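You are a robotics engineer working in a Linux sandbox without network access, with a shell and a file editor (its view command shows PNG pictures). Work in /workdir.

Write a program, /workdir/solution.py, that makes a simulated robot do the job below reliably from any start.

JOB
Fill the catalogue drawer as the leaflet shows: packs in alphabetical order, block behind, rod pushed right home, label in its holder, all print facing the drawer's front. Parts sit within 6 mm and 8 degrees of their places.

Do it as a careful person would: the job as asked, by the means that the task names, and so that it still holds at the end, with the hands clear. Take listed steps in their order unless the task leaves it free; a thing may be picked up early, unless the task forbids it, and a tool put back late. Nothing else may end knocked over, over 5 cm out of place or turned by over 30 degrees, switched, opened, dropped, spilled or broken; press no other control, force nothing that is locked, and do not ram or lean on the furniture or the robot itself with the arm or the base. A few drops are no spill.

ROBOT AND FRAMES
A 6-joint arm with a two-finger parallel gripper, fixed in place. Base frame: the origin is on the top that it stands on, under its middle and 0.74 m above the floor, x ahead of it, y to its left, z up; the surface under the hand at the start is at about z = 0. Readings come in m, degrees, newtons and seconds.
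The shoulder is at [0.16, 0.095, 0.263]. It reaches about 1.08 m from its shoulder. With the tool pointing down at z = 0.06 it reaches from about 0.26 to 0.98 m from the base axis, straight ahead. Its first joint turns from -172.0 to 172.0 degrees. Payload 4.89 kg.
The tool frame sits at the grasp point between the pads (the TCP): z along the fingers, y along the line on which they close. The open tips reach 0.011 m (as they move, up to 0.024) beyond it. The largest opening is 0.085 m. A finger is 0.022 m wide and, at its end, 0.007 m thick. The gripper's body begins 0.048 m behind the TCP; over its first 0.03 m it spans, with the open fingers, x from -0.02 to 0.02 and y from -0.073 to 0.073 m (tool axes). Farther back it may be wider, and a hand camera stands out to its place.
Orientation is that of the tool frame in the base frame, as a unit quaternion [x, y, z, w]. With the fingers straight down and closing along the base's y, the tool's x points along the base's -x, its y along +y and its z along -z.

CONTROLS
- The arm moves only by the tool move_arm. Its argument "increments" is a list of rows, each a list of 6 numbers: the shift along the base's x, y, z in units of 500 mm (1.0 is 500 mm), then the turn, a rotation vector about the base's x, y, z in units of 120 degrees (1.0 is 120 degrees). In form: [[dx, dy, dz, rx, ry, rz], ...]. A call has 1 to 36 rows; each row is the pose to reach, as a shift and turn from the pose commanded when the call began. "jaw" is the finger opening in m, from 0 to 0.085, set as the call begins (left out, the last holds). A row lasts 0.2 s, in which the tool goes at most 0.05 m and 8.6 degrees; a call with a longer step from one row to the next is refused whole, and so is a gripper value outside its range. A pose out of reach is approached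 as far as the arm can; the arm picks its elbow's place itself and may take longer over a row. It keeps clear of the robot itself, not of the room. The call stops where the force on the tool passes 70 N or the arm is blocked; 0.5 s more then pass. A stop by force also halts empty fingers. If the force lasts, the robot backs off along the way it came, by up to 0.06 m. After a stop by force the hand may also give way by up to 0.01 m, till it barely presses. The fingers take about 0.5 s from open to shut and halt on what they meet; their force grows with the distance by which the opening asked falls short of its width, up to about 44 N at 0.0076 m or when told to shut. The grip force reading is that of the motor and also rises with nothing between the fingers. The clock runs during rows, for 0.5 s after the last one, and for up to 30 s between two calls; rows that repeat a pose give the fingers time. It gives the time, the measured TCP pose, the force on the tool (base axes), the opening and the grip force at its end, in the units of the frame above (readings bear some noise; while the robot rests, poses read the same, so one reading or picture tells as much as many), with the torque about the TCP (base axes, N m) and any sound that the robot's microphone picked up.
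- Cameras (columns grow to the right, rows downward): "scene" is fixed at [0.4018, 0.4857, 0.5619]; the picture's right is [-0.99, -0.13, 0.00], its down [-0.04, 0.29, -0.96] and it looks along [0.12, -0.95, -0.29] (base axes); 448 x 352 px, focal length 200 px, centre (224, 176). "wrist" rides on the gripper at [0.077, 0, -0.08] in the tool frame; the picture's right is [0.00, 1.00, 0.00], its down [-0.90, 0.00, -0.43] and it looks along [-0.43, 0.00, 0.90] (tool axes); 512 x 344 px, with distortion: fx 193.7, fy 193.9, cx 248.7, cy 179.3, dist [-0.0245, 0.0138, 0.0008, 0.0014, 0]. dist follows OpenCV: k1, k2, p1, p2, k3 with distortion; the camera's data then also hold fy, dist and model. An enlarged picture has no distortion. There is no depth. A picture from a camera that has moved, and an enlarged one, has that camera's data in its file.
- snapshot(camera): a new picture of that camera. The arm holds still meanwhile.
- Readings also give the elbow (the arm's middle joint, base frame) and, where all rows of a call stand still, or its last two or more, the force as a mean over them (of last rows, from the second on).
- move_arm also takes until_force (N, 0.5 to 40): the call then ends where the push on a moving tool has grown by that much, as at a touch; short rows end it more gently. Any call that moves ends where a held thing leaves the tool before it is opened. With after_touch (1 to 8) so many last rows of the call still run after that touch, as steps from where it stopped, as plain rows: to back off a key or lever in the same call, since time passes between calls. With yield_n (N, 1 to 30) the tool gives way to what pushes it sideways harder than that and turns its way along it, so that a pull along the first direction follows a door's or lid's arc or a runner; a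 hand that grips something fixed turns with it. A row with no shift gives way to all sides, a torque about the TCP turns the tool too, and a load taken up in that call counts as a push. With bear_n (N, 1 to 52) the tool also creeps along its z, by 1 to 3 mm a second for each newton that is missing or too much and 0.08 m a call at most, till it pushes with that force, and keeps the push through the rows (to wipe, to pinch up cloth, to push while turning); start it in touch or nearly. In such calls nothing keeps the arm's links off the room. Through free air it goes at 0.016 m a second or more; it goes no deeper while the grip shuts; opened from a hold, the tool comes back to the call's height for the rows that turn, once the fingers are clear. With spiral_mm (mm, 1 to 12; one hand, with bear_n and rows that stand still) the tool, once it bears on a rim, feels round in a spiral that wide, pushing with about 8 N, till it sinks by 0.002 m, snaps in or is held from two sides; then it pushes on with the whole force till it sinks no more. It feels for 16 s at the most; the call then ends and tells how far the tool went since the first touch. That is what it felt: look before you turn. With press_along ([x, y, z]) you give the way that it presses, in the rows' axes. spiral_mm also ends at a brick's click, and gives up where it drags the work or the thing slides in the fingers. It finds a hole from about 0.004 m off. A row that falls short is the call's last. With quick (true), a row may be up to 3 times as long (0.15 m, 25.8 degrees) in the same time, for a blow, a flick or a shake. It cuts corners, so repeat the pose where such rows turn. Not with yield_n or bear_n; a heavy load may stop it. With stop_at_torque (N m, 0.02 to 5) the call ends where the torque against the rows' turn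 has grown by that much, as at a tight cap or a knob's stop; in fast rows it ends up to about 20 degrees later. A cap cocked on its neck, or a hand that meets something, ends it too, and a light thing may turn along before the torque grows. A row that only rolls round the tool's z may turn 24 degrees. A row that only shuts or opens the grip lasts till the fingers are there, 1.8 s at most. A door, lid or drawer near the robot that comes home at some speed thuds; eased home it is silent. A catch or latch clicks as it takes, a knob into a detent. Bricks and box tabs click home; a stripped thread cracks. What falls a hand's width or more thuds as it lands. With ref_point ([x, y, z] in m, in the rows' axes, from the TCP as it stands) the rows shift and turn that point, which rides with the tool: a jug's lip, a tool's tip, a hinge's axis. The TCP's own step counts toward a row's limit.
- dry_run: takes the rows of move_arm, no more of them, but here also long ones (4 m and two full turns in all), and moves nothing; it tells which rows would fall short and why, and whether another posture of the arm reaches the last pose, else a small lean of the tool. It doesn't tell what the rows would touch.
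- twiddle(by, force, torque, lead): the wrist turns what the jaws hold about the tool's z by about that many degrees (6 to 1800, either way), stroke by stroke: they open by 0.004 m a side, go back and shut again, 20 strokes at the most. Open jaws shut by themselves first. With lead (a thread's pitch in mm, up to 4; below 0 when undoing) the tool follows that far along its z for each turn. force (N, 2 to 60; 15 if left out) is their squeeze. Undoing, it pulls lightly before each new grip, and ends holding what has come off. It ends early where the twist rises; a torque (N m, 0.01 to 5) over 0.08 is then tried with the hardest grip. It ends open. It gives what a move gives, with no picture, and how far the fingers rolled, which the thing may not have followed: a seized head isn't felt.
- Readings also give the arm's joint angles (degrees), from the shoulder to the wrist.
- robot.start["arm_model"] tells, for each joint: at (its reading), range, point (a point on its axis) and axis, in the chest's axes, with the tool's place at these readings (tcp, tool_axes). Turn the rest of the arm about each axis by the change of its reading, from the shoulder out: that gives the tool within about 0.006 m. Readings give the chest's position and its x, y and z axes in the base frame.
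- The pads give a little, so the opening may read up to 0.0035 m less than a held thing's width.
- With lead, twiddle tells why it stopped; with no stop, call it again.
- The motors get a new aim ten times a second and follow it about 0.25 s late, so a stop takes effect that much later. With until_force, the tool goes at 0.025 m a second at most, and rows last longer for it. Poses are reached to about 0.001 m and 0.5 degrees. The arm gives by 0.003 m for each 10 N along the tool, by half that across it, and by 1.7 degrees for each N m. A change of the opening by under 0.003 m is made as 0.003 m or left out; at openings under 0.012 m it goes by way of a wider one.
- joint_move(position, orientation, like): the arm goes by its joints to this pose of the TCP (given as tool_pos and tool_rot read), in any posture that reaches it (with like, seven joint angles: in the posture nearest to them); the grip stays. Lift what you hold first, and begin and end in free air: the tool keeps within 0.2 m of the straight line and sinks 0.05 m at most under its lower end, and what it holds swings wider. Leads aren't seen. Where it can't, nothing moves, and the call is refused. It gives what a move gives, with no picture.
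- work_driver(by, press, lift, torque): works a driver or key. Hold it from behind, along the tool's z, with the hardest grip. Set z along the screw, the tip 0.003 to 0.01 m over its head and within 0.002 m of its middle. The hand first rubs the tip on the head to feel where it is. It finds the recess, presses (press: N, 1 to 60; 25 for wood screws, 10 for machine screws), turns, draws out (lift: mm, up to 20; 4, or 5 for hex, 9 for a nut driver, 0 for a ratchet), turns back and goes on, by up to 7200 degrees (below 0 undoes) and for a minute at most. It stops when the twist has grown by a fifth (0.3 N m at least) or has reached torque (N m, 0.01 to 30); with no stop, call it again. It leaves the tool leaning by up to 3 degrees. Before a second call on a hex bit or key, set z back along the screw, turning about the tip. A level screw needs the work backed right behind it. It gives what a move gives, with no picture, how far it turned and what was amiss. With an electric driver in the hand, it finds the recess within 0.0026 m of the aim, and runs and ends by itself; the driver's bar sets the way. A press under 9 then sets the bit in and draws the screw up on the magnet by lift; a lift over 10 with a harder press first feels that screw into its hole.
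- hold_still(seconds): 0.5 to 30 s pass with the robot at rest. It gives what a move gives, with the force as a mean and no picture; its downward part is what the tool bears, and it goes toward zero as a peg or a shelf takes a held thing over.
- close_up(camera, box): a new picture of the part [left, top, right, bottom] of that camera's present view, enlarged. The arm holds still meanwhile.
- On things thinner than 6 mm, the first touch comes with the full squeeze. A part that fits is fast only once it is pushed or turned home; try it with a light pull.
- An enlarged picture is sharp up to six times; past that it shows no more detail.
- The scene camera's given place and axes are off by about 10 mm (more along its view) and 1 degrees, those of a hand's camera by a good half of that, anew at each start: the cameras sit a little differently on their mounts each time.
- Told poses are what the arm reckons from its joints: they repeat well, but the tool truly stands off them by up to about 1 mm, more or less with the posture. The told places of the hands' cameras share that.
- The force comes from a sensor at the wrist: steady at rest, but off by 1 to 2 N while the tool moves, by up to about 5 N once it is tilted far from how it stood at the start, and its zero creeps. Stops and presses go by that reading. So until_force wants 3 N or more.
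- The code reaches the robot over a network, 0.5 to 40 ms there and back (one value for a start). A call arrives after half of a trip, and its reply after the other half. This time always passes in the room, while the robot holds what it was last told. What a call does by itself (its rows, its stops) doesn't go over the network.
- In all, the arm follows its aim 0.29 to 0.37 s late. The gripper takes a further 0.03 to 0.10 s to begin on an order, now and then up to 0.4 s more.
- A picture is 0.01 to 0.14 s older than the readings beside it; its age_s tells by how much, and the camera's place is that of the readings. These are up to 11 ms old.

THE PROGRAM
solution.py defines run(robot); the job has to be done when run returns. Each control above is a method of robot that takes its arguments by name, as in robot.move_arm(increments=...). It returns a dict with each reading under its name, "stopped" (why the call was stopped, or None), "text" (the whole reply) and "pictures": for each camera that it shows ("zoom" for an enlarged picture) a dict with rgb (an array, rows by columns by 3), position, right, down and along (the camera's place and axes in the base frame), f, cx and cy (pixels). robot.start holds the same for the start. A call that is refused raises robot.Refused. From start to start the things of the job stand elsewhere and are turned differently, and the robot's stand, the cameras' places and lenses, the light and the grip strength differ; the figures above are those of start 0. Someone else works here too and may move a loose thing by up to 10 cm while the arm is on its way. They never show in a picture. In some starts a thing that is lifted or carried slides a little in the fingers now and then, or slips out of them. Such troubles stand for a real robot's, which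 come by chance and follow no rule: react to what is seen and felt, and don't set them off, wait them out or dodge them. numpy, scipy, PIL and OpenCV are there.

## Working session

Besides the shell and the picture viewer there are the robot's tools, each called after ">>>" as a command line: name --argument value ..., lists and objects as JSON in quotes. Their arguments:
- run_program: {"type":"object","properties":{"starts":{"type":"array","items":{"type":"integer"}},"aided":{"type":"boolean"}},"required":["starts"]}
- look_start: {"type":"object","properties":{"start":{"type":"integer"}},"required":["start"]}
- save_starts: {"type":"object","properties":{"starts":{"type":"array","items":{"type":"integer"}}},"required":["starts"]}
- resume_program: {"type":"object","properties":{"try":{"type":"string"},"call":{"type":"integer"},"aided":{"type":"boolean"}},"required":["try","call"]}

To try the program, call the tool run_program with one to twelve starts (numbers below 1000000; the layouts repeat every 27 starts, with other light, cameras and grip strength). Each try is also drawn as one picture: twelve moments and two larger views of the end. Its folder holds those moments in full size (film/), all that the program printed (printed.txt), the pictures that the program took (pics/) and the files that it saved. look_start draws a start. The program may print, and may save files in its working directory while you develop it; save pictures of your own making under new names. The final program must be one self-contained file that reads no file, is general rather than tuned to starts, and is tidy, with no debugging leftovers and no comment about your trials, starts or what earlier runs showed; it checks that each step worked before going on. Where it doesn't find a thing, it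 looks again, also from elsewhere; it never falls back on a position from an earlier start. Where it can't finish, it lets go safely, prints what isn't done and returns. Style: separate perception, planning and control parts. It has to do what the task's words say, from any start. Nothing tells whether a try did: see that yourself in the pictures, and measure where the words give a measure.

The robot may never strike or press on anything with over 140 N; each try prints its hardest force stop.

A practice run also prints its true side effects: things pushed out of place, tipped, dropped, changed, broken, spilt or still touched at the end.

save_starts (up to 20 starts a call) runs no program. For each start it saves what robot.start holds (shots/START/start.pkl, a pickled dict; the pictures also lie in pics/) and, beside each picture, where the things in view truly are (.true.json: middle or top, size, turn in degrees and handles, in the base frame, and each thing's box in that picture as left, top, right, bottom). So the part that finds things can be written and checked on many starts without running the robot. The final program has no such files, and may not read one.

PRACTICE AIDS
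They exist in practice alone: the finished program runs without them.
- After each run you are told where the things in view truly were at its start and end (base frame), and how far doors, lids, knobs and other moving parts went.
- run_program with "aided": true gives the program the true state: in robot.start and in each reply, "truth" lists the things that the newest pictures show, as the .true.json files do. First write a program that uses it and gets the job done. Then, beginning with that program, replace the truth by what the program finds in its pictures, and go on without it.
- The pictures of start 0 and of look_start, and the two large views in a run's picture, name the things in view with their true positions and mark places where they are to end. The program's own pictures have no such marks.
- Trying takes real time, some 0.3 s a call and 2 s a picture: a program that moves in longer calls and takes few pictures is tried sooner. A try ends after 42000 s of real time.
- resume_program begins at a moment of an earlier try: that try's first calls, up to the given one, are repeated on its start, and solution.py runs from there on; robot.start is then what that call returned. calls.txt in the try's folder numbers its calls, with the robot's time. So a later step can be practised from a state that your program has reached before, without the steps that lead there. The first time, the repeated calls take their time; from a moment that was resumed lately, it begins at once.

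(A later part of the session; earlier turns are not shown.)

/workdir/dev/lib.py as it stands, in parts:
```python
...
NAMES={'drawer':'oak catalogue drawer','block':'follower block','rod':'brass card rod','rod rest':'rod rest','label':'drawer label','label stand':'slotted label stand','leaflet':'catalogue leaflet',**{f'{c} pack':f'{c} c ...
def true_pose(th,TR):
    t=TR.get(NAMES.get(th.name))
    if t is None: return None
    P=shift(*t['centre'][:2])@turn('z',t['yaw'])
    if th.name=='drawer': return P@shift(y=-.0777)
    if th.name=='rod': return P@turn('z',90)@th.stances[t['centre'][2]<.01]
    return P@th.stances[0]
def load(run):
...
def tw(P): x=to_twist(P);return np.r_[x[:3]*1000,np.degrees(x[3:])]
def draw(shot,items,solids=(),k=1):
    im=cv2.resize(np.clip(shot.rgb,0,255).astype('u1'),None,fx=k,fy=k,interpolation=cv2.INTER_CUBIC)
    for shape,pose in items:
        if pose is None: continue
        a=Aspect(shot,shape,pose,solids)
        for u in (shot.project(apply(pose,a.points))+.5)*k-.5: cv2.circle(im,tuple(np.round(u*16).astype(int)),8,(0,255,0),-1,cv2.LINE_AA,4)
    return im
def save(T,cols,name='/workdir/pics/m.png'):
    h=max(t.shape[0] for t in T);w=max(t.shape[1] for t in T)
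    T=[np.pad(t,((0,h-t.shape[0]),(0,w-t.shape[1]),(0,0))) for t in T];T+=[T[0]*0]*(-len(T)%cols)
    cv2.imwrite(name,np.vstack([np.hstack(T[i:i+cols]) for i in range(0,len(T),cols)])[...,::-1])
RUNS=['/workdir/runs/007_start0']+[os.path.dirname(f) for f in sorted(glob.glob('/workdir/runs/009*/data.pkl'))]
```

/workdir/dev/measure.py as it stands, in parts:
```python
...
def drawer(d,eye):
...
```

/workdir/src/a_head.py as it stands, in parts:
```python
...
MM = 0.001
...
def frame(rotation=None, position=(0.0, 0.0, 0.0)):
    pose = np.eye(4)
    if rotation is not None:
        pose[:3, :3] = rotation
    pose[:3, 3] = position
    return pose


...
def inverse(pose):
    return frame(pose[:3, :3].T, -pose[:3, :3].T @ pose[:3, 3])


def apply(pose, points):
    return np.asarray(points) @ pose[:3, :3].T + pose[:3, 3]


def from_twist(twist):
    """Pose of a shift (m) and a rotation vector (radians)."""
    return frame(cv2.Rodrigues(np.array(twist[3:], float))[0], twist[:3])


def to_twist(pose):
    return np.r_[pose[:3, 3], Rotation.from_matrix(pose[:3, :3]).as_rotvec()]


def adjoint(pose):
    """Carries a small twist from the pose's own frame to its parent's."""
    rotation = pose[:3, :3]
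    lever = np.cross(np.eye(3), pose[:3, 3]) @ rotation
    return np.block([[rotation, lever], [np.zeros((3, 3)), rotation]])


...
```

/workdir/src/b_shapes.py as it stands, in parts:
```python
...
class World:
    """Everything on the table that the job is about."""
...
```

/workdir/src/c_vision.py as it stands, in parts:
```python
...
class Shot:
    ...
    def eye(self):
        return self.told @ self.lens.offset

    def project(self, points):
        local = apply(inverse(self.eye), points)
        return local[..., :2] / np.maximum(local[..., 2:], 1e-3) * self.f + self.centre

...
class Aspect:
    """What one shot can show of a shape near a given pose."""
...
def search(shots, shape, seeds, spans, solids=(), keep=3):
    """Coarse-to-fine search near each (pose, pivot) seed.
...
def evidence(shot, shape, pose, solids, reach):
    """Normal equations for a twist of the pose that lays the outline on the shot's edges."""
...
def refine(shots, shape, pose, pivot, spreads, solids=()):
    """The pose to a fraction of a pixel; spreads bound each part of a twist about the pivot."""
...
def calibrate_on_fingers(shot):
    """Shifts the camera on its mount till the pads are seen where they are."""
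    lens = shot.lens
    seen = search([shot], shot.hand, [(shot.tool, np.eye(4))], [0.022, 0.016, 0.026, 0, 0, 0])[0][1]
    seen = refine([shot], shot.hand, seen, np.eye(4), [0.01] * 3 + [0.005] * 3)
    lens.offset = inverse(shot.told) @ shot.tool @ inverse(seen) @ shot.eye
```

```bash
cd /workdir && cat solution.py && cat dev/mont.py dev/showdata.py
```

```text
"""Fill a catalogue drawer: five card packs, the follower block, the rod, the label.

Parts of this file: geometry, shapes, perception, planning, control, the job.
Lengths are in metres and angles in degrees; a pose is a 4 x 4 matrix.
"""
import itertools

import cv2
import numpy as np
from scipy.spatial.transform import Rotation

MM = 0.001
UP = np.array([0.0, 0.0, 1.0])


class Setback(Exception):
    """A step did not work; it may be tried again."""


# ============================================================================
# Geometry
# ============================================================================

def frame(rotation=None, position=(0.0, 0.0, 0.0)):
    pose = np.eye(4)
    if rotation is not None:
        pose[:3, :3] = rotation
    pose[:3, 3] = position
    return pose


def shift(x=0.0, y=0.0, z=0.0):
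    return frame(position=(x, y, z))


def turn(axis, degrees):
    i, j = {"x": (1, 2), "y": (2, 0), "z": (0, 1)}[axis]
    c, s = np.cos(np.radians(degrees)), np.sin(np.radians(degrees))
    pose = np.eye(4)
    pose[i, i], pose[i, j], pose[j, i], pose[j, j] = c, -s, s, c
    return pose


def inverse(pose):
    return frame(pose[:3, :3].T, -pose[:3, :3].T @ pose[:3, 3])


def apply(pose, points):
    return np.asarray(points) @ pose[:3, :3].T + pose[:3, 3]


def from_twist(twist):
    """Pose of a shift (m) and a rotation vector (radians)."""
    return frame(cv2.Rodrigues(np.array(twist[3:], float))[0], twist[:3])


def to_twist(pose):
    return np.r_[pose[:3, 3], Rotation.from_matrix(pose[:3, :3]).as_rotvec()]


def adjoint(pose):
    """Carries a small twist from the pose's own frame to its parent's."""
    rotation = pose[:3, :3]
    lever = np.cross(np.eye(3), pose[:3, 3]) @ rotation
    return np.block([[rotation, lever], [np.zeros((3, 3)), rotation]])


def apart(first, second):
    """Distance and angle between two poses."""
    chord = np.linalg.norm(first[:3, :3] - second[:3, :3]) / np.sqrt(8)
    return np.linalg.norm(first[:3, 3] - second[:3, 3]), 2 * np.degrees(np.arcsin(min(chord, 1.0)))


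def blend(first, second, share):
    twist = to_twist(inverse(first) @ second)
    return first @ from_twist(twist * share)


def bearing(vector):
    return np.degrees(np.arctan2(vector[1], vector[0]))


def wrap(degrees):
    return (degrees + 180.0) % 360.0 - 180.0


def unit(vector):
    return np.asarray(vector) / (np.linalg.norm(vector, axis=-1, keepdims=True) + 1e-12)


def upright(pose):
    """The pose set level on the table."""
    return shift(*pose[:2, 3]) @ turn("z", bearing(pose[:3, 0]))


DOWN = turn("y", 180)


class Kinematics:
    """Closed-form kinematics of the arm, elbow up; sizes are taken from its model."""

    def __init__(self, start):
        model = start["arm_model"]
        point = np.array(model["point"]) + start["chest position"]
        tcp = np.array(model["tcp"]) + start["chest position"]
        side = np.array(model["axis"][1])
        in_plane = np.eye(3) - np.outer(side, side)
        self.shoulder = point[0]
        self.upper = np.linalg.norm(in_plane @ (point[3] - point[1]))
        self.fore = np.linalg.norm(in_plane @ (point[4] - point[3]))
        self.offset = side @ (point[5] - point[0])
        self.wrist = abs((tcp - point[5]) @ model["axis"][5])
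        self.hand = abs((tcp - point[5]) @ model["axis"][6])
        limits = np.delete(np.array(model["range"]), 2, axis=0)
        self.low = np.maximum(limits[:, 0] + 2.0, [-180, -180, 14, -180, 20, -180])
        self.high = np.minimum(limits[:, 1] - 2.0, [180, 180, 180, 280, 160, 180])

    def joints(self, pose):
        """Joint angles that give this tool pose, or None."""
        centre = pose[:3, 3] - self.hand * pose[:3, 2] - self.shoulder
        radius = np.hypot(centre[0], centre[1])
        if radius < self.offset + 0.04:
            return None
        swing = bearing(centre) - np.degrees(np.arcsin(self.offset / radius))
        m = (turn("z", -swing) @ pose @ DOWN)[:3, :3]
        pitch = np.arctan2(m[0, 2], m[2, 2])
        out = np.sqrt(radius ** 2 - self.offset ** 2) - self.wrist * np.cos(pitch)
        high = centre[2] + self.wrist * np.sin(pitch)
        cosine = (out ** 2 + high ** 2 - self.upper ** 2 - self.fore ** 2) / (2 * self.upper * self.fore)
        if abs(cosine) >= 1:
            return None
        elbow = np.arccos(cosine)
        lift = np.arctan2(out, high) - np.arctan2(self.fore * np.sin(elbow), self.upper + self.fore * cosine)
        angles = np.degrees([0, lift, elbow, lift + elbow - pitch, np.pi / 2 + np.arcsin(np.clip(m[1, 2], -1, 1)),
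                             -np.arctan2(m[1, 0], m[1, 1])])
        angles[0] = swing
        return angles if np.all((angles >= self.low) & (angles <= self.high)) else None

    def chain(self, angles):
        """The tool pose, and the places of the elbow and the three wrist joints."""
        swing, lift, elbow, bend, tilt, roll = angles
        at_elbow = frame(position=self.shoulder) @ turn("z", swing) @ turn("y", lift) @ shift(z=self.upper)
        first = at_elbow @ turn("y", elbow) @ shift(z=self.fore) @ turn("y", -bend)
        second = first @ shift(y=self.offset)
        third = second @ shift(x=self.wrist)
        tool = third @ turn("x", 90 - tilt) @ turn("z", -roll) @ DOWN @ shift(z=self.hand)
        return tool, np.array([link[:3, 3] for link in (at_elbow, first, second, third)])

    def pose(self, angles):
        return self.chain(angles)[0]
import pickle
MOUNT=frame(Rotation.from_matrix(np.array([[0,1,0],[-0.903,0,-0.4297],[-0.4297,0,0.903]]).T).as_matrix(),[.0776,.0009,-.0808])
def run(robot):
    K=Kinematics(robot.start); S=dict(last=robot.start); out=[]; TR={}
    cur=lambda: frame(Rotation.from_quat(S['last']['tool_rot']).as_matrix(),S['last']['tool_pos'])
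    def keep(tag,r,cam):
        out.append(dict(tag=tag,pic=r['pictures'][cam],truth=r['truth'],tool=cur(),gap=S['last']['finger_gap']))
        for t in r['truth']: TR[t['name']]=t
    def go(T,**kw):
        q1=K.joints(T)
        if q1 is None: print('no ik'); return False
        q0=K.joints(cur()); P=[K.pose(q0+(q1-q0)*t) for t in np.linspace(0,1,400)]; L=[P[0]]
        for p in P:
            d,a=apart(p,L[-1])
            if d>.04 or a>7: L.append(p)
        L=L[1:]+[T]*2
        for i in range(0,len(L),18):
            c=cur()
            S['last']=robot.move_arm(increments=[list((p[:3,3]-c[:3,3])/.5)+list(Rotation.from_matrix(p[:3,:3]@c[:3,:3].T).as_rotvec(degrees=True)/120) for p in L[i:i+18]],**kw)
        e=apart(cur(),T)
        if S['last']['stopped'] or e[0]>.003: print('err',e,S['last']['stopped'])
        return True
    keep('scene',robot.start,'scene');keep('start',robot.start,'wrist')
    azs=[-78,-52,-26,0,26,52,78]
    if cur()[1,3]>0: azs=azs[::-1]
    go(shift(.06)@turn('z',bearing(cur()[:2,3]-[.06,0]))@shift(.38,0,.42)@turn('z',-bearing(cur()[:2,3]-[.06,0]))@DOWN)
    for az in azs:
        go(shift(.06)@turn('z',az)@shift(.46,0,.46)@turn('y',-9)@turn('z',-90)@DOWN@turn('y',8)); keep('sweep',robot.snapshot(camera='wrist'),'wrist')
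    keep('fingers',robot.close_up(camera='wrist',box=[95,170,405,344]),'zoom')
    for name in ['oak catalogue drawer','yellow card pack','purple card pack','follower block','red card pack','drawer label','brass card rod']:
        if name not in TR: print('unseen',name); continue
        c=np.array(TR[name]['centre']); r=np.hypot(c[0]-.06,c[1]); az=bearing(c[:2]-[.06,0])
        lean=np.interp(r,[.15,.3,.6,1],[-15,0,0,35])
        for yaw in ([-110,-20,70] if 'oak' in name else [-90] if r<.35 else [0]):
            T=frame(position=c)@turn('z',az)@turn('y',-lean)@turn('z',yaw)@DOWN@turn('y',10 if r<.35 else -5)@shift(z=-.24)@turn('y',10)@shift(x=-.04)
            if not go(T): continue
            keep('near '+name,robot.snapshot(camera='wrist'),'wrist')
            d=apply(inverse(T@MOUNT),TR[name]['centre']);u,v=d[:2]/d[2]*193.7+[248.7,179.3];h=(.19 if 'oak' in name else .06 if 'label' in name else .13)/d[2]*193.7
            keep('zoom '+name,robot.close_up(camera='wrist',box=[int(b) for b in[max(0,u-h),max(0,v-h*.67),min(512,u+h),min(344,v+h*.67)]]),'zoom')
    pickle.dump(out,open('data.pkl','wb'))
import sys,numpy as np
from PIL import Image
# mont.py out cols rot scale files...
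out,cols,rot,sc=sys.argv[1],int(sys.argv[2]),int(sys.argv[3]),float(sys.argv[4]); F=sys.argv[5:]
from PIL import ImageDraw
I=[Image.open(f).convert('RGB').rotate(rot,expand=True) for f in F]
I=[i.resize((int(i.width*sc),int(i.height*sc)),Image.LANCZOS) for i in I]
w=max(i.width for i in I);h=max(i.height for i in I)
M=Image.new('RGB',(w*cols,h*((len(I)+cols-1)//cols)))
for k,i in enumerate(I):
    ImageDraw.Draw(i).text((2,2),F[k].split('/')[-1][:-4],fill=(255,0,255))
    M.paste(i,(k%cols*w,k//cols*h))
M.save(out)
import pickle,sys,cv2,numpy as np
d=pickle.load(open(sys.argv[1]+'/data.pkl','rb'))
T=[cv2.resize(x['pic']['rgb'],(448,301)) for x in d if not x['tag'].startswith(('near','s t','scene','start'))]
T+=[T[0]*0]*(-len(T)%4)
cv2.imwrite('pics/m.png',np.vstack([np.hstack(T[i:i+4]) for i in range(0,len(T),4)])[...,::-1])
```

```bash
cd /workdir && python dev/showdata.py runs/009_start4
```

```text
(no output)
```

View /workdir/pics/m.png

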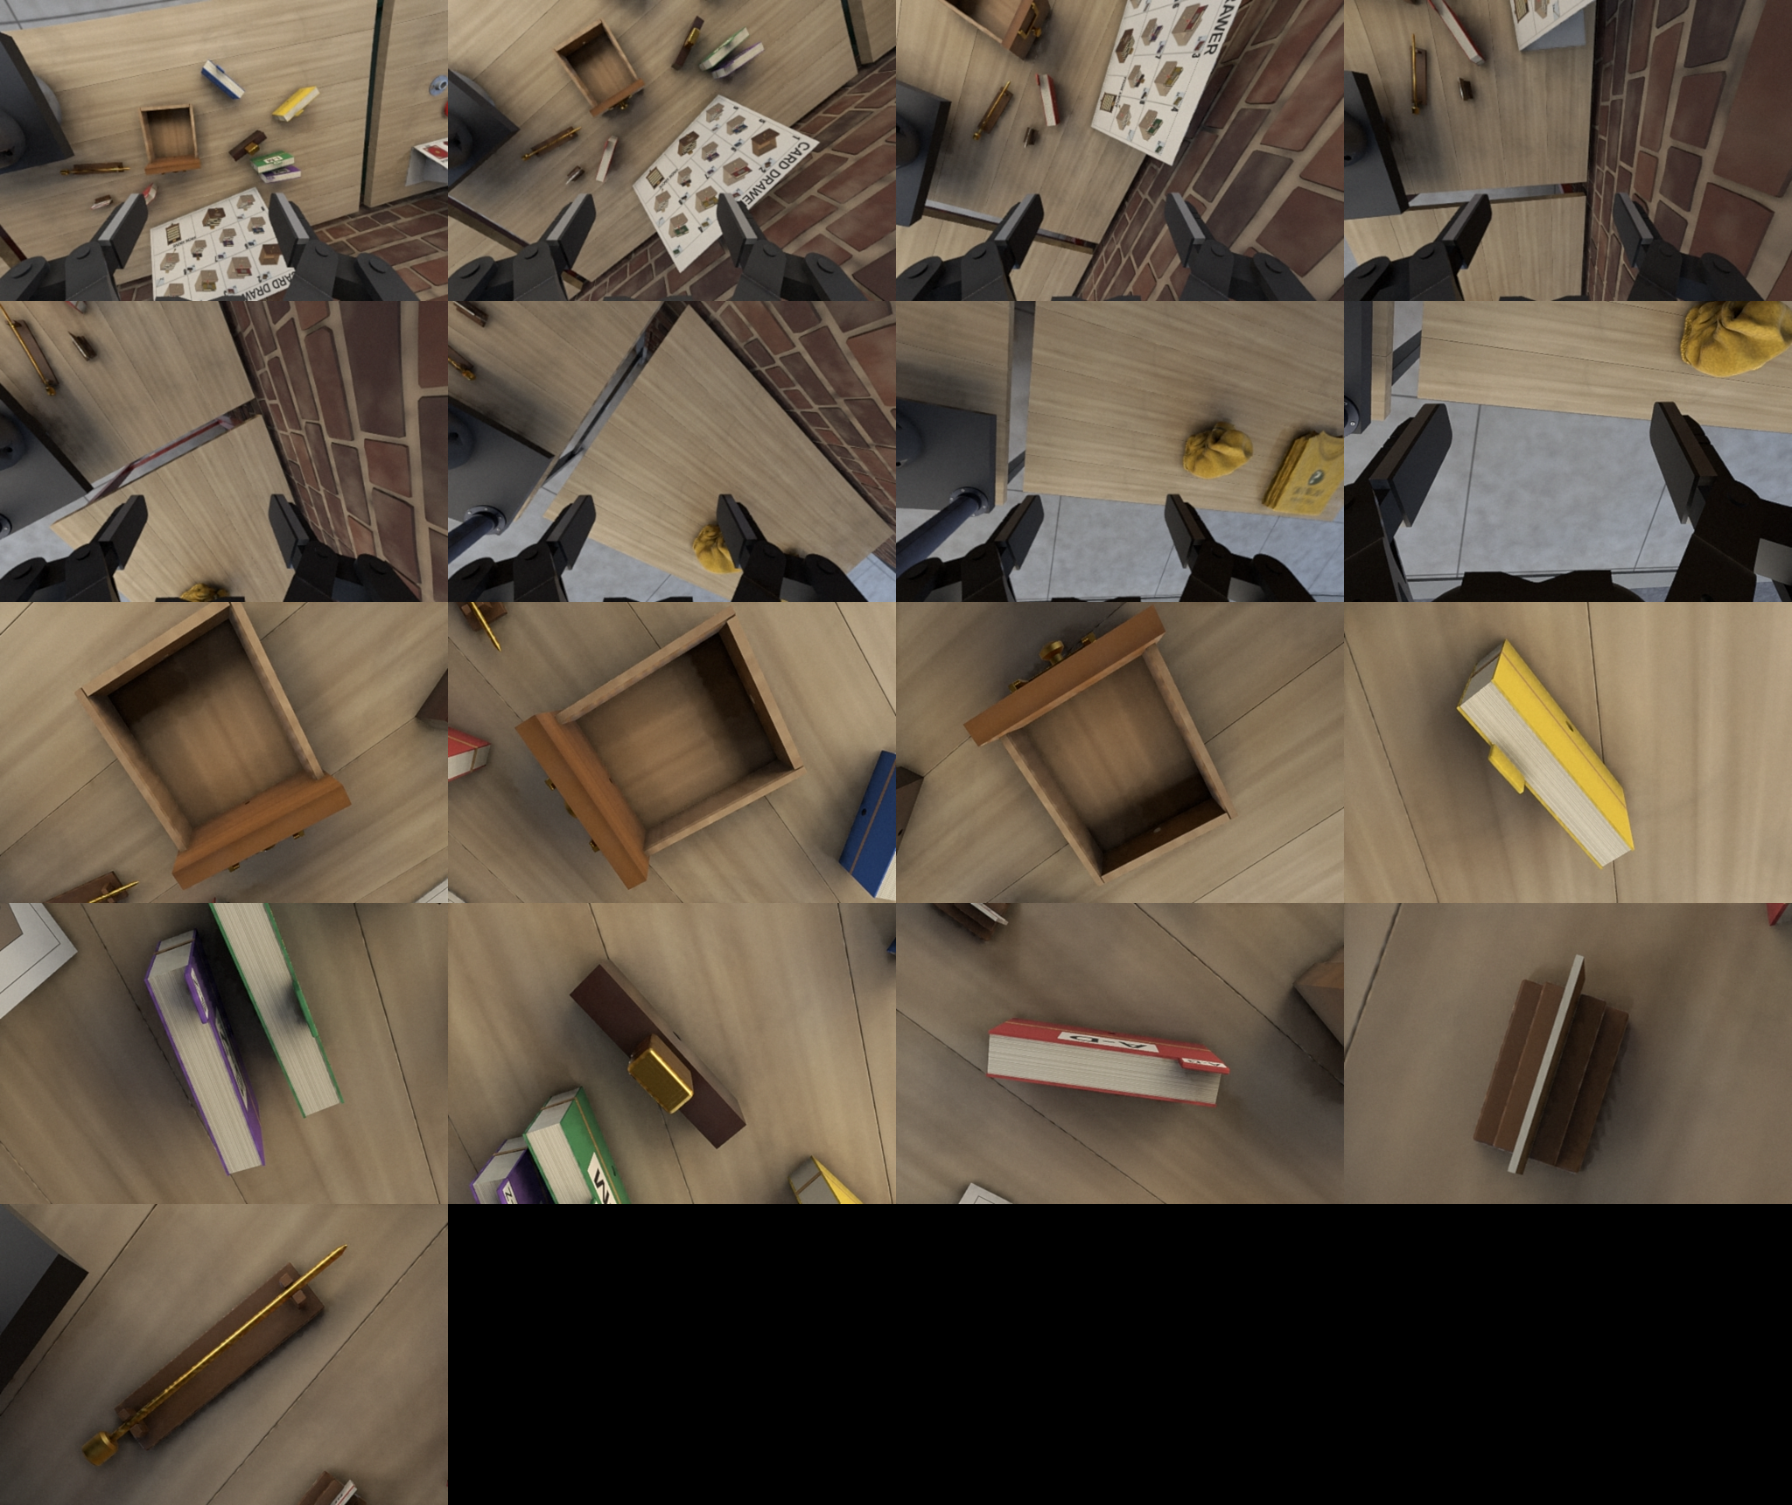

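View /workdir/start0/pics/000_scene.png

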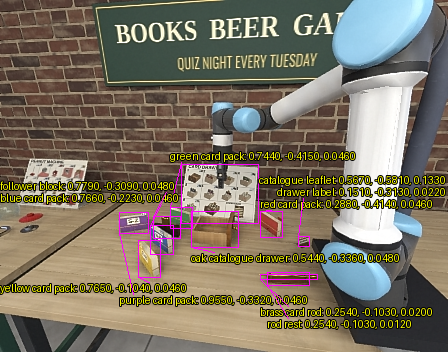

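```bash
cd /workdir && cat dev/fing.py; time python dev/fing.py
```

```text
exec(open('src/a_head.py').read())
import pickle
d=pickle.load(open('runs/007_start0/data.pkl','rb'))
x=[x for x in d if x['tag']=='fingers'][0];p=x['pic']
MOUNT=np.mean([to_twist(inverse(y['tool'])@frame(Rotation.from_matrix(np.array([y['pic'][k] for k in('right','down','along')]).T).as_matrix(),y['pic']['position'])) for y in d[1:]],0);print(MOUNT,from_twist(MOUNT))
print(np.std([to_twist(inverse(y['tool'])@frame(Rotation.from_matrix(np.array([y['pic'][k] for k in('right','down','along')]).T).as_matrix(),y['pic']['position'])) for y in d[1:]],0))
E=from_twist(MOUNT)@from_twist([-.0067,.0028,.0136,*np.radians([-.1,-.33,-.06])])
im=cv2.resize((255*(p['rgb']/255.)**.6).astype('u1'),None,fx=3,fy=3,interpolation=cv2.INTER_CUBIC)
def pr(P):
    c=apply(inverse(E),np.array(P)*MM);return tuple((3*(c[:2]/c[2]*p['f']+[p['cx'],p['cy']])).astype(int))
for s in(-1,1):
    for y in(42.55,49):
        Q=[pr([a,s*y,b]) for a,b in((11,11),(-11,11),(-11,-26.5),(11,-26.5))]
        cv2.polylines(im,[np.array(Q)],True,(0,255,0),1,cv2.LINE_AA)
cv2.imwrite('pics/m.png',im[...,::-1])
[ 7.76198396e-02  8.74395367e-04 -8.08571995e-02 -3.48353525e-01
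 -3.47856374e-01  1.54222741e+00] [[ 4.48879822e-04 -9.03081227e-01 -4.29469552e-01  7.76198396e-02]
 [ 9.99999875e-01  3.10463818e-04  3.92357781e-04  8.74395367e-04]
 [-2.20996189e-04 -4.29469675e-01  9.03081253e-01 -8.08571995e-02]
 [ 0.00000000e+00  0.00000000e+00  0.00000000e+00  1.00000000e+00]]
[0.00016256 0.00013048 0.0001684  0.00140649 0.00110101 0.00069884]
real	0m0.443s
user	0m0.569s
sys	0m0.070s
```

```bash
cd /workdir && cat > dev/t_fing.py <<'E'
exec(open('/workdir/dev/lib.py').read())
# adjoint test
P=from_twist([.1,.2,.3,.4,.5,.6]);t=np.array([1,2,3,4,5,6])*1e-5
print(to_twist(P@from_twist(t)@inverse(P))*1e5,adjoint(P)@t*1e5)
T=[]
for run in RUNS:
    lens,S,TR=load(run)
    s=[s for s in S if s.tag=='fingers'][0]
    t0=time.time();calibrate_on_fingers(s);print(run[-8:],tw(lens.offset),round(time.time()-t0,2),lens.table_tone,s.size)
    T.append(draw(s,[(s.hand,s.tool)]))
save(T,3)
E
python dev/t_fing.py
```

```text
[1.2  2.1  2.78 4.   5.   6.  ] [1.2  2.1  2.78 4.   5.   6.  ]
7_start0 [-6.82  3.31 13.53  0.02 -0.28 -0.17] 0.16 [ 4.92  0.12 -0.2 ] [512 346]
9_start1 [ 2.46 -2.89 -2.47  0.02  0.04  0.03] 0.14 [ 4.87  0.1  -0.22] [512 346]
_start10 [-1.25 -1.25 -3.3   0.03  0.11 -0.01] 0.14 [ 4.59  0.19 -0.3 ] [512 346]
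_start12 [-1.35 -1.86 -4.43  0.04  0.11 -0.05] 0.15 [ 4.81  0.13 -0.2 ] [512 346]
_start14 [ 4.05 -0.98  5.68  0.21 -0.07  0.12] 0.15 [ 4.78  0.17 -0.27] [512 346]
_start17 [-3.02  0.38  1.23  0.37 -0.3  -0.06] 0.14 [ 5.    0.1  -0.22] [512 346]
_start21 [-0.43  5.66 -6.56 -0.    0.5   0.17] 0.14 [ 4.85  0.16 -0.25] [512 346]
9_start3 [-3.18  1.53  2.96 -0.17 -0.11  0.19] 0.15 [ 4.93  0.16 -0.26] [512 346]
9_start4 [ 5.44 -1.08 -2.3   0.17  0.24  0.14] 0.13 [ 4.79  0.13 -0.19] [512 346]
9_start5 [-2.28  4.4  12.12 -0.31  0.12 -0.24] 0.14 [ 4.72  0.13 -0.23] [512 346]
9_start7 [-2.65  2.47 11.54  0.31 -0.41 -0.27] 0.14 [ 4.75  0.1  -0.21] [512 346]
9_start8 [-3.71  0.34 -0.02  0.09 -0.15 -0.02] 0.14 [ 4.71  0.11 -0.27] [512 346]
```

View /workdir/pics/m.png

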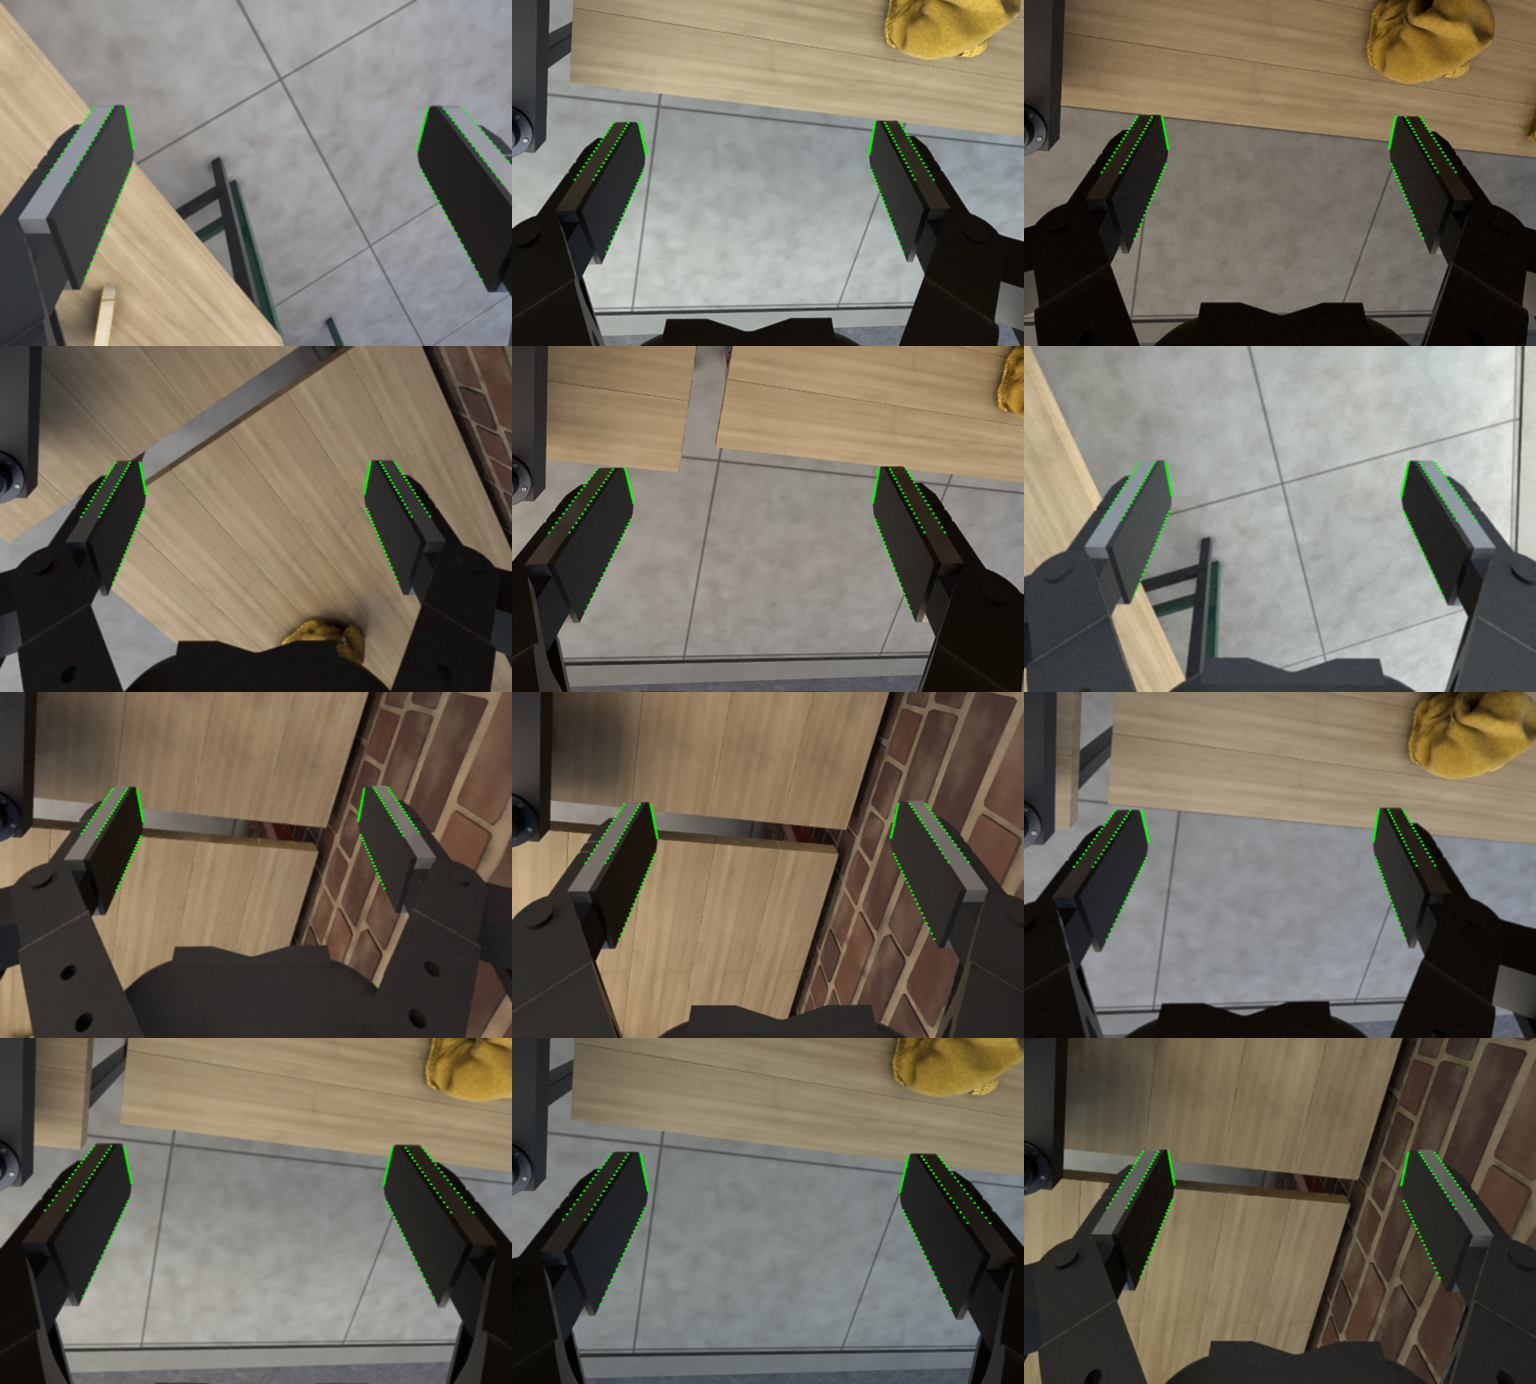

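```bash
cd /workdir && cat >> src/c_vision.py <<'E'


def calibrate_on_things(fingers, sightings):
    """Sets the camera's offset so that each thing is seen at one place on the table from all sides.

    A sighting is (shape, pose, solids, shots). Returns the poses that go with the new offset.
    """
    lens, links = fingers.lens, []

    def link(index, shot, shape, pose, solids, play):
        pivot = frame(position=shape.middle)
        pose = refine([shot], shape, pose, pivot, [0.004] * 3 + [0.015] * 3, solids)
        weight = evidence(shot, shape, pose, solids, 1.2)[0]
        slack = adjoint(pivot) * np.repeat(play, 3)
        links.append((index, shot, inverse(shot.eye) @ pose,
                      np.linalg.solve(np.eye(6) + weight @ slack @ slack.T, weight)))

    link(None, fingers, fingers.hand, fingers.tool, (), (0.2 * MM, 0.01))
    for index, (shape, pose, solids, shots) in enumerate(sightings):
        for shot in shots:
            seed = (pose, frame(position=shape.middle))
            _, seen, _ = search([shot], shape, [seed], [0.012, 0.012, 0.004, 0, 0, 0.04], solids)[0]
            link(index, shot, shape, seen, solids, (0.4 * MM, 0.002))
    poses = [sighting[1] for sighting in sightings]
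    spreads = np.r_[[0.01] * 3, [0.012] * 3, np.tile([0.1, 0.1, 0.0005, 0.001, 0.001, 1], len(poses))]
    total = np.r_[to_twist(lens.offset), np.zeros(6 * len(poses))]
    for softness in (1e6, 1e3, 100, 30, 30, 30):
        matrix, vector = np.diag(spreads ** -2), -total / spreads ** 2
        for index, shot, view, weight in links:
            rate = np.zeros((6, len(total)))
            rate[:, :6] = -adjoint(inverse(view))
            if index is not None:
                rate[:, 6 * index + 6:6 * index + 12] = np.eye(6)
            error = to_twist(inverse(shot.tool if index is None else poses[index]) @ shot.eye @ view)
            weight = weight / (1 + error @ weight @ error / softness)
            matrix, vector = matrix + rate.T @ weight @ rate, vector + rate.T @ weight @ error
        step = np.linalg.solve(matrix, vector)
        total += step
        lens.offset = lens.offset @ from_twist(step[:6])
        poses = [pose @ from_twist(twist) for pose, twist in zip(poses, step[6:].reshape(-1, 6))]
    return poses
E
cat > dev/t_cal.py <<'E'
exec(open('/workdir/dev/lib.py').read())
OFF={};ST={}
for run in RUNS:
    lens,S,TR=load(run);W=World()
    for th in W.things[:-1]: th.pose=true_pose(th,TR)
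    f=[s for s in S if s.tag=='fingers'][0]
    calibrate_on_fingers(f);o0=lens.offset.copy()
    sg=lambda th:(th.shape,th.pose,W.solids(th),[s for s in S if s.tag=='zoom '+NAMES[th.name]])
    t0=time.time();P=calibrate_on_things(f,[sg(W.drawer)]);o1=lens.offset.copy();e1=tw(inverse(W.drawer.pose)@P[0]);t1=time.time()-t0
    L=[W.drawer,W.packs[0],W.packs[1],W.packs[4],W.block]
    P=calibrate_on_things(f,[sg(t) for t in L]);P=calibrate_on_things(f,[sg(t) for t in L])
    print(run[-8:],tw(o0),tw(o1),tw(lens.offset),round(t1,1));print('     ',e1,*[tw(inverse(t.pose)@p)[[0,1,2,5]] for t,p in zip(L,P)])
    OFF[run]=lens.offset
pickle.dump(OFF,open('/workdir/dev/off.pkl','wb'))
E
python dev/t_cal.py
```

```text
7_start0 [-6.82  3.31 13.53  0.02 -0.28 -0.17] [-6.48  3.34 13.64  0.02 -0.36 -0.03] [-6.69  3.5  13.2  -0.01 -0.28 -0.25] 0.8
      [-0.38 -0.54  0.59 -0.04  0.03  0.24] [ 0.01 -0.55  0.96  0.47] [-0.15  0.49 -0.43 -0.18] [ 0.61 -0.18 -0.54  0.48] [-0.49 -0.76 -0.26  0.1 ] [0. 0. 0. 0.]
9_start1 [ 2.46 -2.89 -2.47  0.02  0.04  0.03] [ 2.8  -3.6  -1.33 -0.17  0.09  0.41] [ 3.34 -3.52 -1.55 -0.16 -0.06  0.64] 0.7
      [ 0.62 -0.39  0.7  -0.02 -0.05  0.26] [ 0.24 -0.42  0.88 -0.01] [ 0.5   0.33 -0.48 -0.21] [ 0.64 -0.44  0.62  0.03] [ 0.92  0.38  0.11 -0.74] [ 0.38  0.8   0.38 -0.9 ]
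_start10 [-1.25 -1.25 -3.3   0.03  0.11 -0.01] [-2.32 -1.32 -2.69  0.08  0.45 -0.32] [-2.53 -1.38 -2.91  0.03  0.5  -0.45] 0.7
      [-0.61 -0.17  0.3  -0.04 -0.    0.29] [-0.37 -0.19  0.48  0.42] [ 0.08 -0.27 -0.4  -0.32] [ 0.74  0.33 -0.74  0.31] [-0.68  0.52  0.1   0.4 ] [ 0.96  0.86  0.27 -0.02]
_start12 [-1.35 -1.86 -4.43  0.04  0.11 -0.05] [-1.46 -1.39 -4.25  0.17  0.21  0.03] [-1.65 -1.44 -4.4   0.14  0.26  0.08] 0.7
      [ 0.88 -0.28  0.81 -0.02  0.06  0.31] [ 0.79 -0.23  0.93  0.29] [ 0.29 -0.53 -0.5   0.26] [ 0.31 -0.33 -0.45  0.17] [ 0.59 -0.37 -0.42 -0.11] [-0.04 -0.7   0.4   0.26]
_start14 [ 4.05 -0.98  5.68  0.21 -0.07  0.12] [ 4.79 -0.47  5.94  0.4  -0.35  0.31] [ 5.   -0.69  5.96  0.34 -0.4   0.49] 0.8
      [ 1.19  0.96  0.56  0.   -0.05  0.48] [1.01 0.9  0.52 0.3 ] [-0.85 -0.5  -0.31 -0.45] [-0.22  0.94 -0.48  0.07] [-0.33 -1.02  0.32 -0.24] [-0.25 -0.63  0.62 -0.42]
_start17 [-3.02  0.38  1.23  0.37 -0.3  -0.06] [-2.85  1.1   1.34  0.74 -0.36 -0.07] [-2.65  1.    1.3   0.71 -0.43  0.14] 0.7
      [-1.24  0.01  0.97 -0.    0.05 -0.03] [-1.57  0.01  0.98 -0.25] [ 1.11 -0.62 -0.52 -0.18] [ 0.85  1.22 -0.43 -0.46] [-1.65  0.   -0.13  0.23] [ 0.55 -0.06  0.83  0.07]
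_start21 [-0.43  5.66 -6.56 -0.    0.5   0.17] [-1.29  5.87 -6.48  0.06  0.76 -0.02] [-1.61  5.64 -6.63 -0.02  0.86 -0.28] 0.8
      [ 0.16  0.48  0.33  0.02 -0.07  0.33] [0.58 0.45 0.43 0.61] [-0.43  0.06 -0.18  0.64] [ 0.08 -0.06 -0.53  0.52] [-0.32 -0.33 -0.27  0.83] [-0.2  -0.62  0.5   0.2 ]
9_start3 [-3.18  1.53  2.96 -0.17 -0.11  0.19] [-3.15  1.72  3.   -0.19 -0.14  0.15] [-3.09  1.41  2.98 -0.29 -0.16  0.16] 0.8
      [ 0.08  0.28  0.98  0.   -0.02  0.55] [0.08 0.19 0.98 0.54] [-0.36 -0.68 -0.08 -0.1 ] [-0.11 -0.25 -0.48 -0.09] [ 0.28  0.71 -0.07 -0.3 ] [ 0.67 -0.13  0.53 -0.25]
9_start4 [ 5.44 -1.08 -2.3   0.17  0.24  0.14] [ 4.51 -1.09 -1.21  0.23  0.71  0.15] [ 3.77 -1.26 -1.59  0.16  0.92 -0.35] 0.7
      [ 0.74  0.46  0.63  0.02 -0.06  0.36] [1.48 0.41 0.9  0.9 ] [-0.28  0.21 -0.07  0.72] [ 0.47 -0.09 -0.46  1.17] [-0.15 -0.26 -0.23  0.45] [-0.37 -0.53  0.47  0.31]
9_start5 [-2.28  4.4  12.12 -0.31  0.12 -0.24] [-2.58  4.25 12.41 -0.47  0.17 -0.33] [-2.53  4.28 12.39 -0.47  0.14 -0.25] 0.7
      [-0.54 -1.35  0.87 -0.05 -0.03 -0.1 ] [-0.66 -1.35  0.88 -0.19] [ 0.03 -0.64 -0.58  0.09] [-0.23 -1.6  -0.19 -0.36] [ 0.19 -1.21 -0.    0.06] [0.38 1.52 0.34 0.46]
9_start7 [-2.65  2.47 11.54  0.31 -0.41 -0.27] [-2.92  3.02 11.62  0.54 -0.38 -0.43] [-2.59  3.02 11.45  0.51 -0.49 -0.45] 0.7
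      [ 0.53  0.1   0.74  0.   -0.07  0.61] [0.47 0.01 0.87 0.6 ] [ 0.24 -0.17 -0.46  0.1 ] [ 0.17 -0.35 -0.48  0.25] [-0.31  0.4  -0.71  0.57] [-0.9  -0.46  0.43  0.36]
9_start8 [-3.71  0.34 -0.02  0.09 -0.15 -0.02] [-3.49  0.75 -0.08  0.24 -0.3  -0.02] [-3.19  0.7  -0.23  0.2  -0.39  0.07] 0.7
      [-0.19 -0.52  0.38 -0.04  0.06 -0.3 ] [-0.33 -0.46  0.51 -0.42] [-0.75 -0.72  0.49  0.28] [ 0.15 -0.11 -0.79 -0.58] [ 0.21  0.33 -0.58 -0.26] [ 0.68 -0.04  0.26  0.18]
```

```bash
cd /workdir && cat > dev/t_col.py <<'E'
exec(open('/workdir/dev/lib.py').read())
OFF=pickle.load(open('/workdir/dev/off.pkl','rb'));ST={};BG=[]
for run in RUNS:
    lens,S,TR=load(run);W=World();lens.offset=OFF[run]
    for th in W.things[:-1]: th.pose=true_pose(th,TR)
    for s in S:
        if s.tag=='sweep': BG.append((s.tone-lens.table_tone)[::7,::7].reshape(-1,3))
        for th in W.things[:-1]:
            if th.pose is None: continue
            a=Aspect(s,th.shape,th.pose,W.solids(th))
            if not len(a.spots) or a.scale<(900 if th.name in('label','rod') else 400): continue
            u=np.rint(s.project(apply(th.pose,a.spots))).astype(int)
            for m,t in zip(a.materials,s.tone[u[:,1],u[:,0]]-lens.table_tone): ST.setdefault((list(MATERIALS)[m],th.name if 'pack' not in th.name else 'pack'),[]).append(t)
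    print(run[-8:],np.array([np.median((s.tone-lens.table_tone).reshape(-1,3),0) for s in S if s.tag.startswith('zoom')]).T.round(2).tolist()[:2])
for k in sorted(ST):
    v=np.array(ST[k]);print(k,len(v),*np.percentile(v,[5,16,50,84,95],axis=0).T)
B=np.vstack(BG).astype('f4')*np.float32([1,4,4])
_,l,c=cv2.kmeans(B,12,None,(3,50,.001),2,cv2.KMEANS_PP_CENTERS)
for i in range(12): v=B[l[:,0]==i]/[1,4,4];print(len(v),v.mean(0),v.std(0))
E
python dev/t_col.py
```

```text
7_start0 [[-0.2199999988079071, -0.12999999523162842, -0.1899999976158142, 0.11999999731779099, -0.03999999910593033, -0.23000000417232513, -0.12999999523162842, -0.3199999928474426, -0.07000000029802322], [0.019999999552965164, 0.029999999329447746, 0.019999999552965164, -0.0, 0.009999999776482582, -0.0, 0.019999999552965164, 0.019999999552965164, 0.0]]
9_start1 [[0.0, 0.009999999776482582, -0.03999999910593033, 0.10000000149011612, 0.03999999910593033, -0.09000000357627869, -0.1599999964237213, -0.1899999976158142, -0.029999999329447746], [0.019999999552965164, 0.019999999552965164, 0.009999999776482582, 0.0, 0.009999999776482582, 0.009999999776482582, 0.009999999776482582, 0.0, -0.0]]
_start10 [[0.03999999910593033, -0.019999999552965164, -0.0, 0.23000000417232513, 0.07000000029802322, -0.05000000074505806, -0.07000000029802322, 0.029999999329447746, 0.029999999329447746], [0.009999999776482582, 0.019999999552965164, 0.009999999776482582, -0.009999999776482582, 0.009999999776482582, 0.009999999776482582, 0.009999999776482582, 0.019999999552965164, -0.0]]
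_start12 [[-0.12999999523162842, -0.20999999344348907, -0.17000000178813934, 0.15000000596046448, 0.07000000029802322, -0.23000000417232513, -0.27000001072883606, -0.17000000178813934, -0.4699999988079071], [0.019999999552965164, 0.029999999329447746, 0.019999999552965164, -0.009999999776482582, 0.019999999552965164, 0.019999999552965164, 0.009999999776482582, -0.0, -0.009999999776482582]]
_start14 [[-0.12999999523162842, -0.23999999463558197, -0.3199999928474426, 0.14000000059604645, -0.07000000029802322, -0.09000000357627869, 0.009999999776482582, -0.20999999344348907, -0.6499999761581421], [0.019999999552965164, 0.029999999329447746, 0.019999999552965164, 0.0, 0.009999999776482582, 0.009999999776482582, 0.0, -0.009999999776482582, -0.019999999552965164]]
_start17 [[-0.18000000715255737, -0.18000000715255737, -0.23999999463558197, 0.05999999865889549, -0.09000000357627869, -0.28999999165534973, -0.1599999964237213, -0.36000001430511475, -0.30000001192092896], [0.029999999329447746, 0.029999999329447746, 0.019999999552965164, 0.0, 0.019999999552965164, 0.0, 0.019999999552965164, 0.009999999776482582, 0.009999999776482582]]
_start21 [[-0.0, -0.11999999731779099, -0.20000000298023224, 0.07999999821186066, -0.07000000029802322, -0.20999999344348907, -0.10999999940395355, -0.09000000357627869, -0.12999999523162842], [0.019999999552965164, 0.019999999552965164, 0.019999999552965164, 0.009999999776482582, 0.009999999776482582, 0.009999999776482582, 0.009999999776482582, 0.009999999776482582, 0.009999999776482582]]
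9_start3 [[-0.12999999523162842, -0.15000000596046448, -0.23000000417232513, 0.07000000029802322, -0.10000000149011612, 0.03999999910593033, -0.12999999523162842, -0.1899999976158142, 0.11999999731779099], [0.019999999552965164, 0.019999999552965164, 0.009999999776482582, -0.0, 0.019999999552965164, 0.009999999776482582, 0.019999999552965164, 0.019999999552965164, -0.0]]
9_start4 [[-0.05999999865889549, -0.14000000059604645, -0.12999999523162842, 0.18000000715255737, -0.11999999731779099, 0.009999999776482582, -0.17000000178813934, -0.14000000059604645, -0.17000000178813934], [0.029999999329447746, 0.019999999552965164, 0.019999999552965164, 0.009999999776482582, 0.009999999776482582, 0.009999999776482582, 0.009999999776482582, 0.009999999776482582, 0.009999999776482582]]
9_start5 [[-0.10000000149011612, -0.23000000417232513, -0.2199999988079071, 0.10999999940395355, 0.05000000074505806, -0.27000001072883606, -0.25999999046325684, -0.17000000178813934, -0.09000000357627869], [0.019999999552965164, 0.019999999552965164, 0.019999999552965164, -0.0, -0.0, 0.009999999776482582, 0.0, 0.009999999776482582, -0.0]]
9_start7 [[-0.1899999976158142, -0.23000000417232513, -0.12999999523162842, 0.07000000029802322, 0.029999999329447746, -0.14000000059604645, -0.23999999463558197, -0.20000000298023224, -0.2199999988079071], [0.03999999910593033, 0.03999999910593033, 0.03999999910593033, 0.009999999776482582, 0.019999999552965164, 0.009999999776482582, 0.009999999776482582, -0.0, 0.0]]
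9_start8 [[0.009999999776482582, -0.09000000357627869, -0.10999999940395355, -0.009999999776482582, 0.10000000149011612, -0.17000000178813934, -0.05000000074505806, -0.23999999463558197, -0.17000000178813934], [0.029999999329447746, 0.029999999329447746, 0.019999999552965164, -0.009999999776482582, 0.009999999776482582, 0.009999999776482582, 0.019999999552965164, 0.009999999776482582, 0.0]]
('blue', 'pack') 1279 [-1.47 -1.26 -0.91 -0.29 -0.12] [-0.49 -0.46 -0.39 -0.23 -0.09] [0.21 0.4  0.56 0.63 0.66]
('brass', 'block') 862 [-1.66 -1.4  -0.82 -0.43 -0.14] [0.04 0.08 0.15 0.3  0.39] [-0.85 -0.72 -0.47 -0.18 -0.1 ]
('brass', 'drawer') 163 [-1.22 -1.09 -0.64  0.02  0.35] [-0.01  0.06  0.17  0.23  0.28] [-0.89 -0.77 -0.46 -0.28 -0.21]
('brass', 'rod') 349 [-1.37 -1.25 -0.92  0.08  0.42] [-0.06  0.02  0.18  0.29  0.33] [-1.24 -1.05 -0.76 -0.36 -0.05]
('brown', 'label stand') 741 [-1.73 -1.55 -1.01 -0.73 -0.59] [0.06 0.14 0.19 0.22 0.25] [-0.24 -0.2  -0.13 -0.05  0.03]
('brown', 'rod rest') 743 [-1.25 -1.01 -0.73 -0.47 -0.32] [0.07 0.11 0.17 0.21 0.24] [-0.29 -0.2  -0.1  -0.02  0.03]
('cards', 'label') 101 [-0.6   0.    0.21  0.3   0.4 ] [-0.09 -0.09 -0.07  0.02  0.12] [0.02 0.05 0.07 0.09 0.1 ]
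('cards', 'pack') 5881 [-0.29  0.04  0.3   0.44  0.5 ] [-0.09 -0.08 -0.07 -0.05 -0.03] [0.01 0.03 0.06 0.08 0.1 ]
('front', 'drawer') 1912 [-1.09 -0.63 -0.42 -0.3  -0.2 ] [0.16 0.21 0.25 0.28 0.3 ] [-0.39 -0.34 -0.28 -0.18 -0.1 ]
('green', 'pack') 1536 [-0.65 -0.5  -0.34 -0.23 -0.13] [-0.64 -0.63 -0.58 -0.38 -0.19] [-0.29 -0.27 -0.24 -0.17 -0.08]
('kraft', 'label') 53 [-1.21 -1.08 -0.15  0.09  0.16] [-0.09 -0.09 -0.04  0.1   0.16] [-0.25 -0.2   0.05  0.09  0.1 ]
('oak', 'drawer') 2444 [-1.03 -0.42 -0.05  0.1   0.18] [0.05 0.06 0.09 0.12 0.14] [-0.17 -0.14 -0.1  -0.06 -0.04]
('paper', 'label') 63 [-0.04  0.12  0.26  0.39  0.45] [-0.1  -0.08 -0.07 -0.05  0.04] [0.06 0.07 0.11 0.13 0.15]
('paper', 'leaflet') 632 [-0.12  0.07  0.3   0.44  0.51] [-0.12 -0.11 -0.1  -0.08 -0.07] [0.11 0.13 0.15 0.16 0.18]
('paper', 'pack') 1201 [-0.56 -0.17  0.3   0.52  0.59] [-0.21 -0.13 -0.08  0.03  0.12] [-0.18  0.02  0.1   0.19  0.29]
('purple', 'pack') 1085 [-0.95 -0.68 -0.34 -0.05  0.08] [0.04 0.12 0.25 0.29 0.3 ] [0.22 0.44 0.7  0.78 0.8 ]
('red', 'label') 33 [-0.59 -0.43  0.08  0.26  0.35] [-0.08 -0.04  0.07  0.56  0.63] [-0.12 -0.03  0.07  0.1   0.12]
('red', 'pack') 1319 [-1.26 -1.   -0.53 -0.32 -0.24] [0.21 0.42 0.64 0.75 0.78] [-0.08 -0.    0.06  0.11  0.17]
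('walnut', 'block') 1577 [-1.4  -1.2  -0.97 -0.55 -0.3 ] [-0.01  0.03  0.15  0.24  0.29] [-0.09 -0.04  0.03  0.1   0.16]
('yellow', 'pack') 1221 [-1.21 -0.85 -0.18  0.19  0.24] [0.   0.03 0.05 0.09 0.16] [-0.94 -0.8  -0.68 -0.4  -0.21]
8995 [-1.67  0.01  0.09] [0.29 0.07 0.07]
62208 [ 0.14 -0.01 -0.  ] [0.1  0.03 0.03]
18089 [ 0.41 -0.1   0.16] [0.12 0.02 0.03]
28859 [-0.68  0.13  0.07] [0.18 0.04 0.04]
22376 [-0.6   0.    0.07] [0.2  0.04 0.04]
2203 [-0.42  0.13 -0.53] [0.45 0.09 0.15]
20869 [-1.29 -0.11  0.23] [0.24 0.05 0.06]
48454 [ 0.12 -0.12  0.21] [0.14 0.02 0.03]
5888 [-0.73  0.14 -0.16] [0.41 0.07 0.08]
61898 [-0.13  0.01 -0.  ] [0.11 0.03 0.04]
30190 [-0.68 -0.12  0.23] [0.2  0.04 0.06]
771 [-0.86  0.62  0.07] [0.47 0.17 0.12]
```

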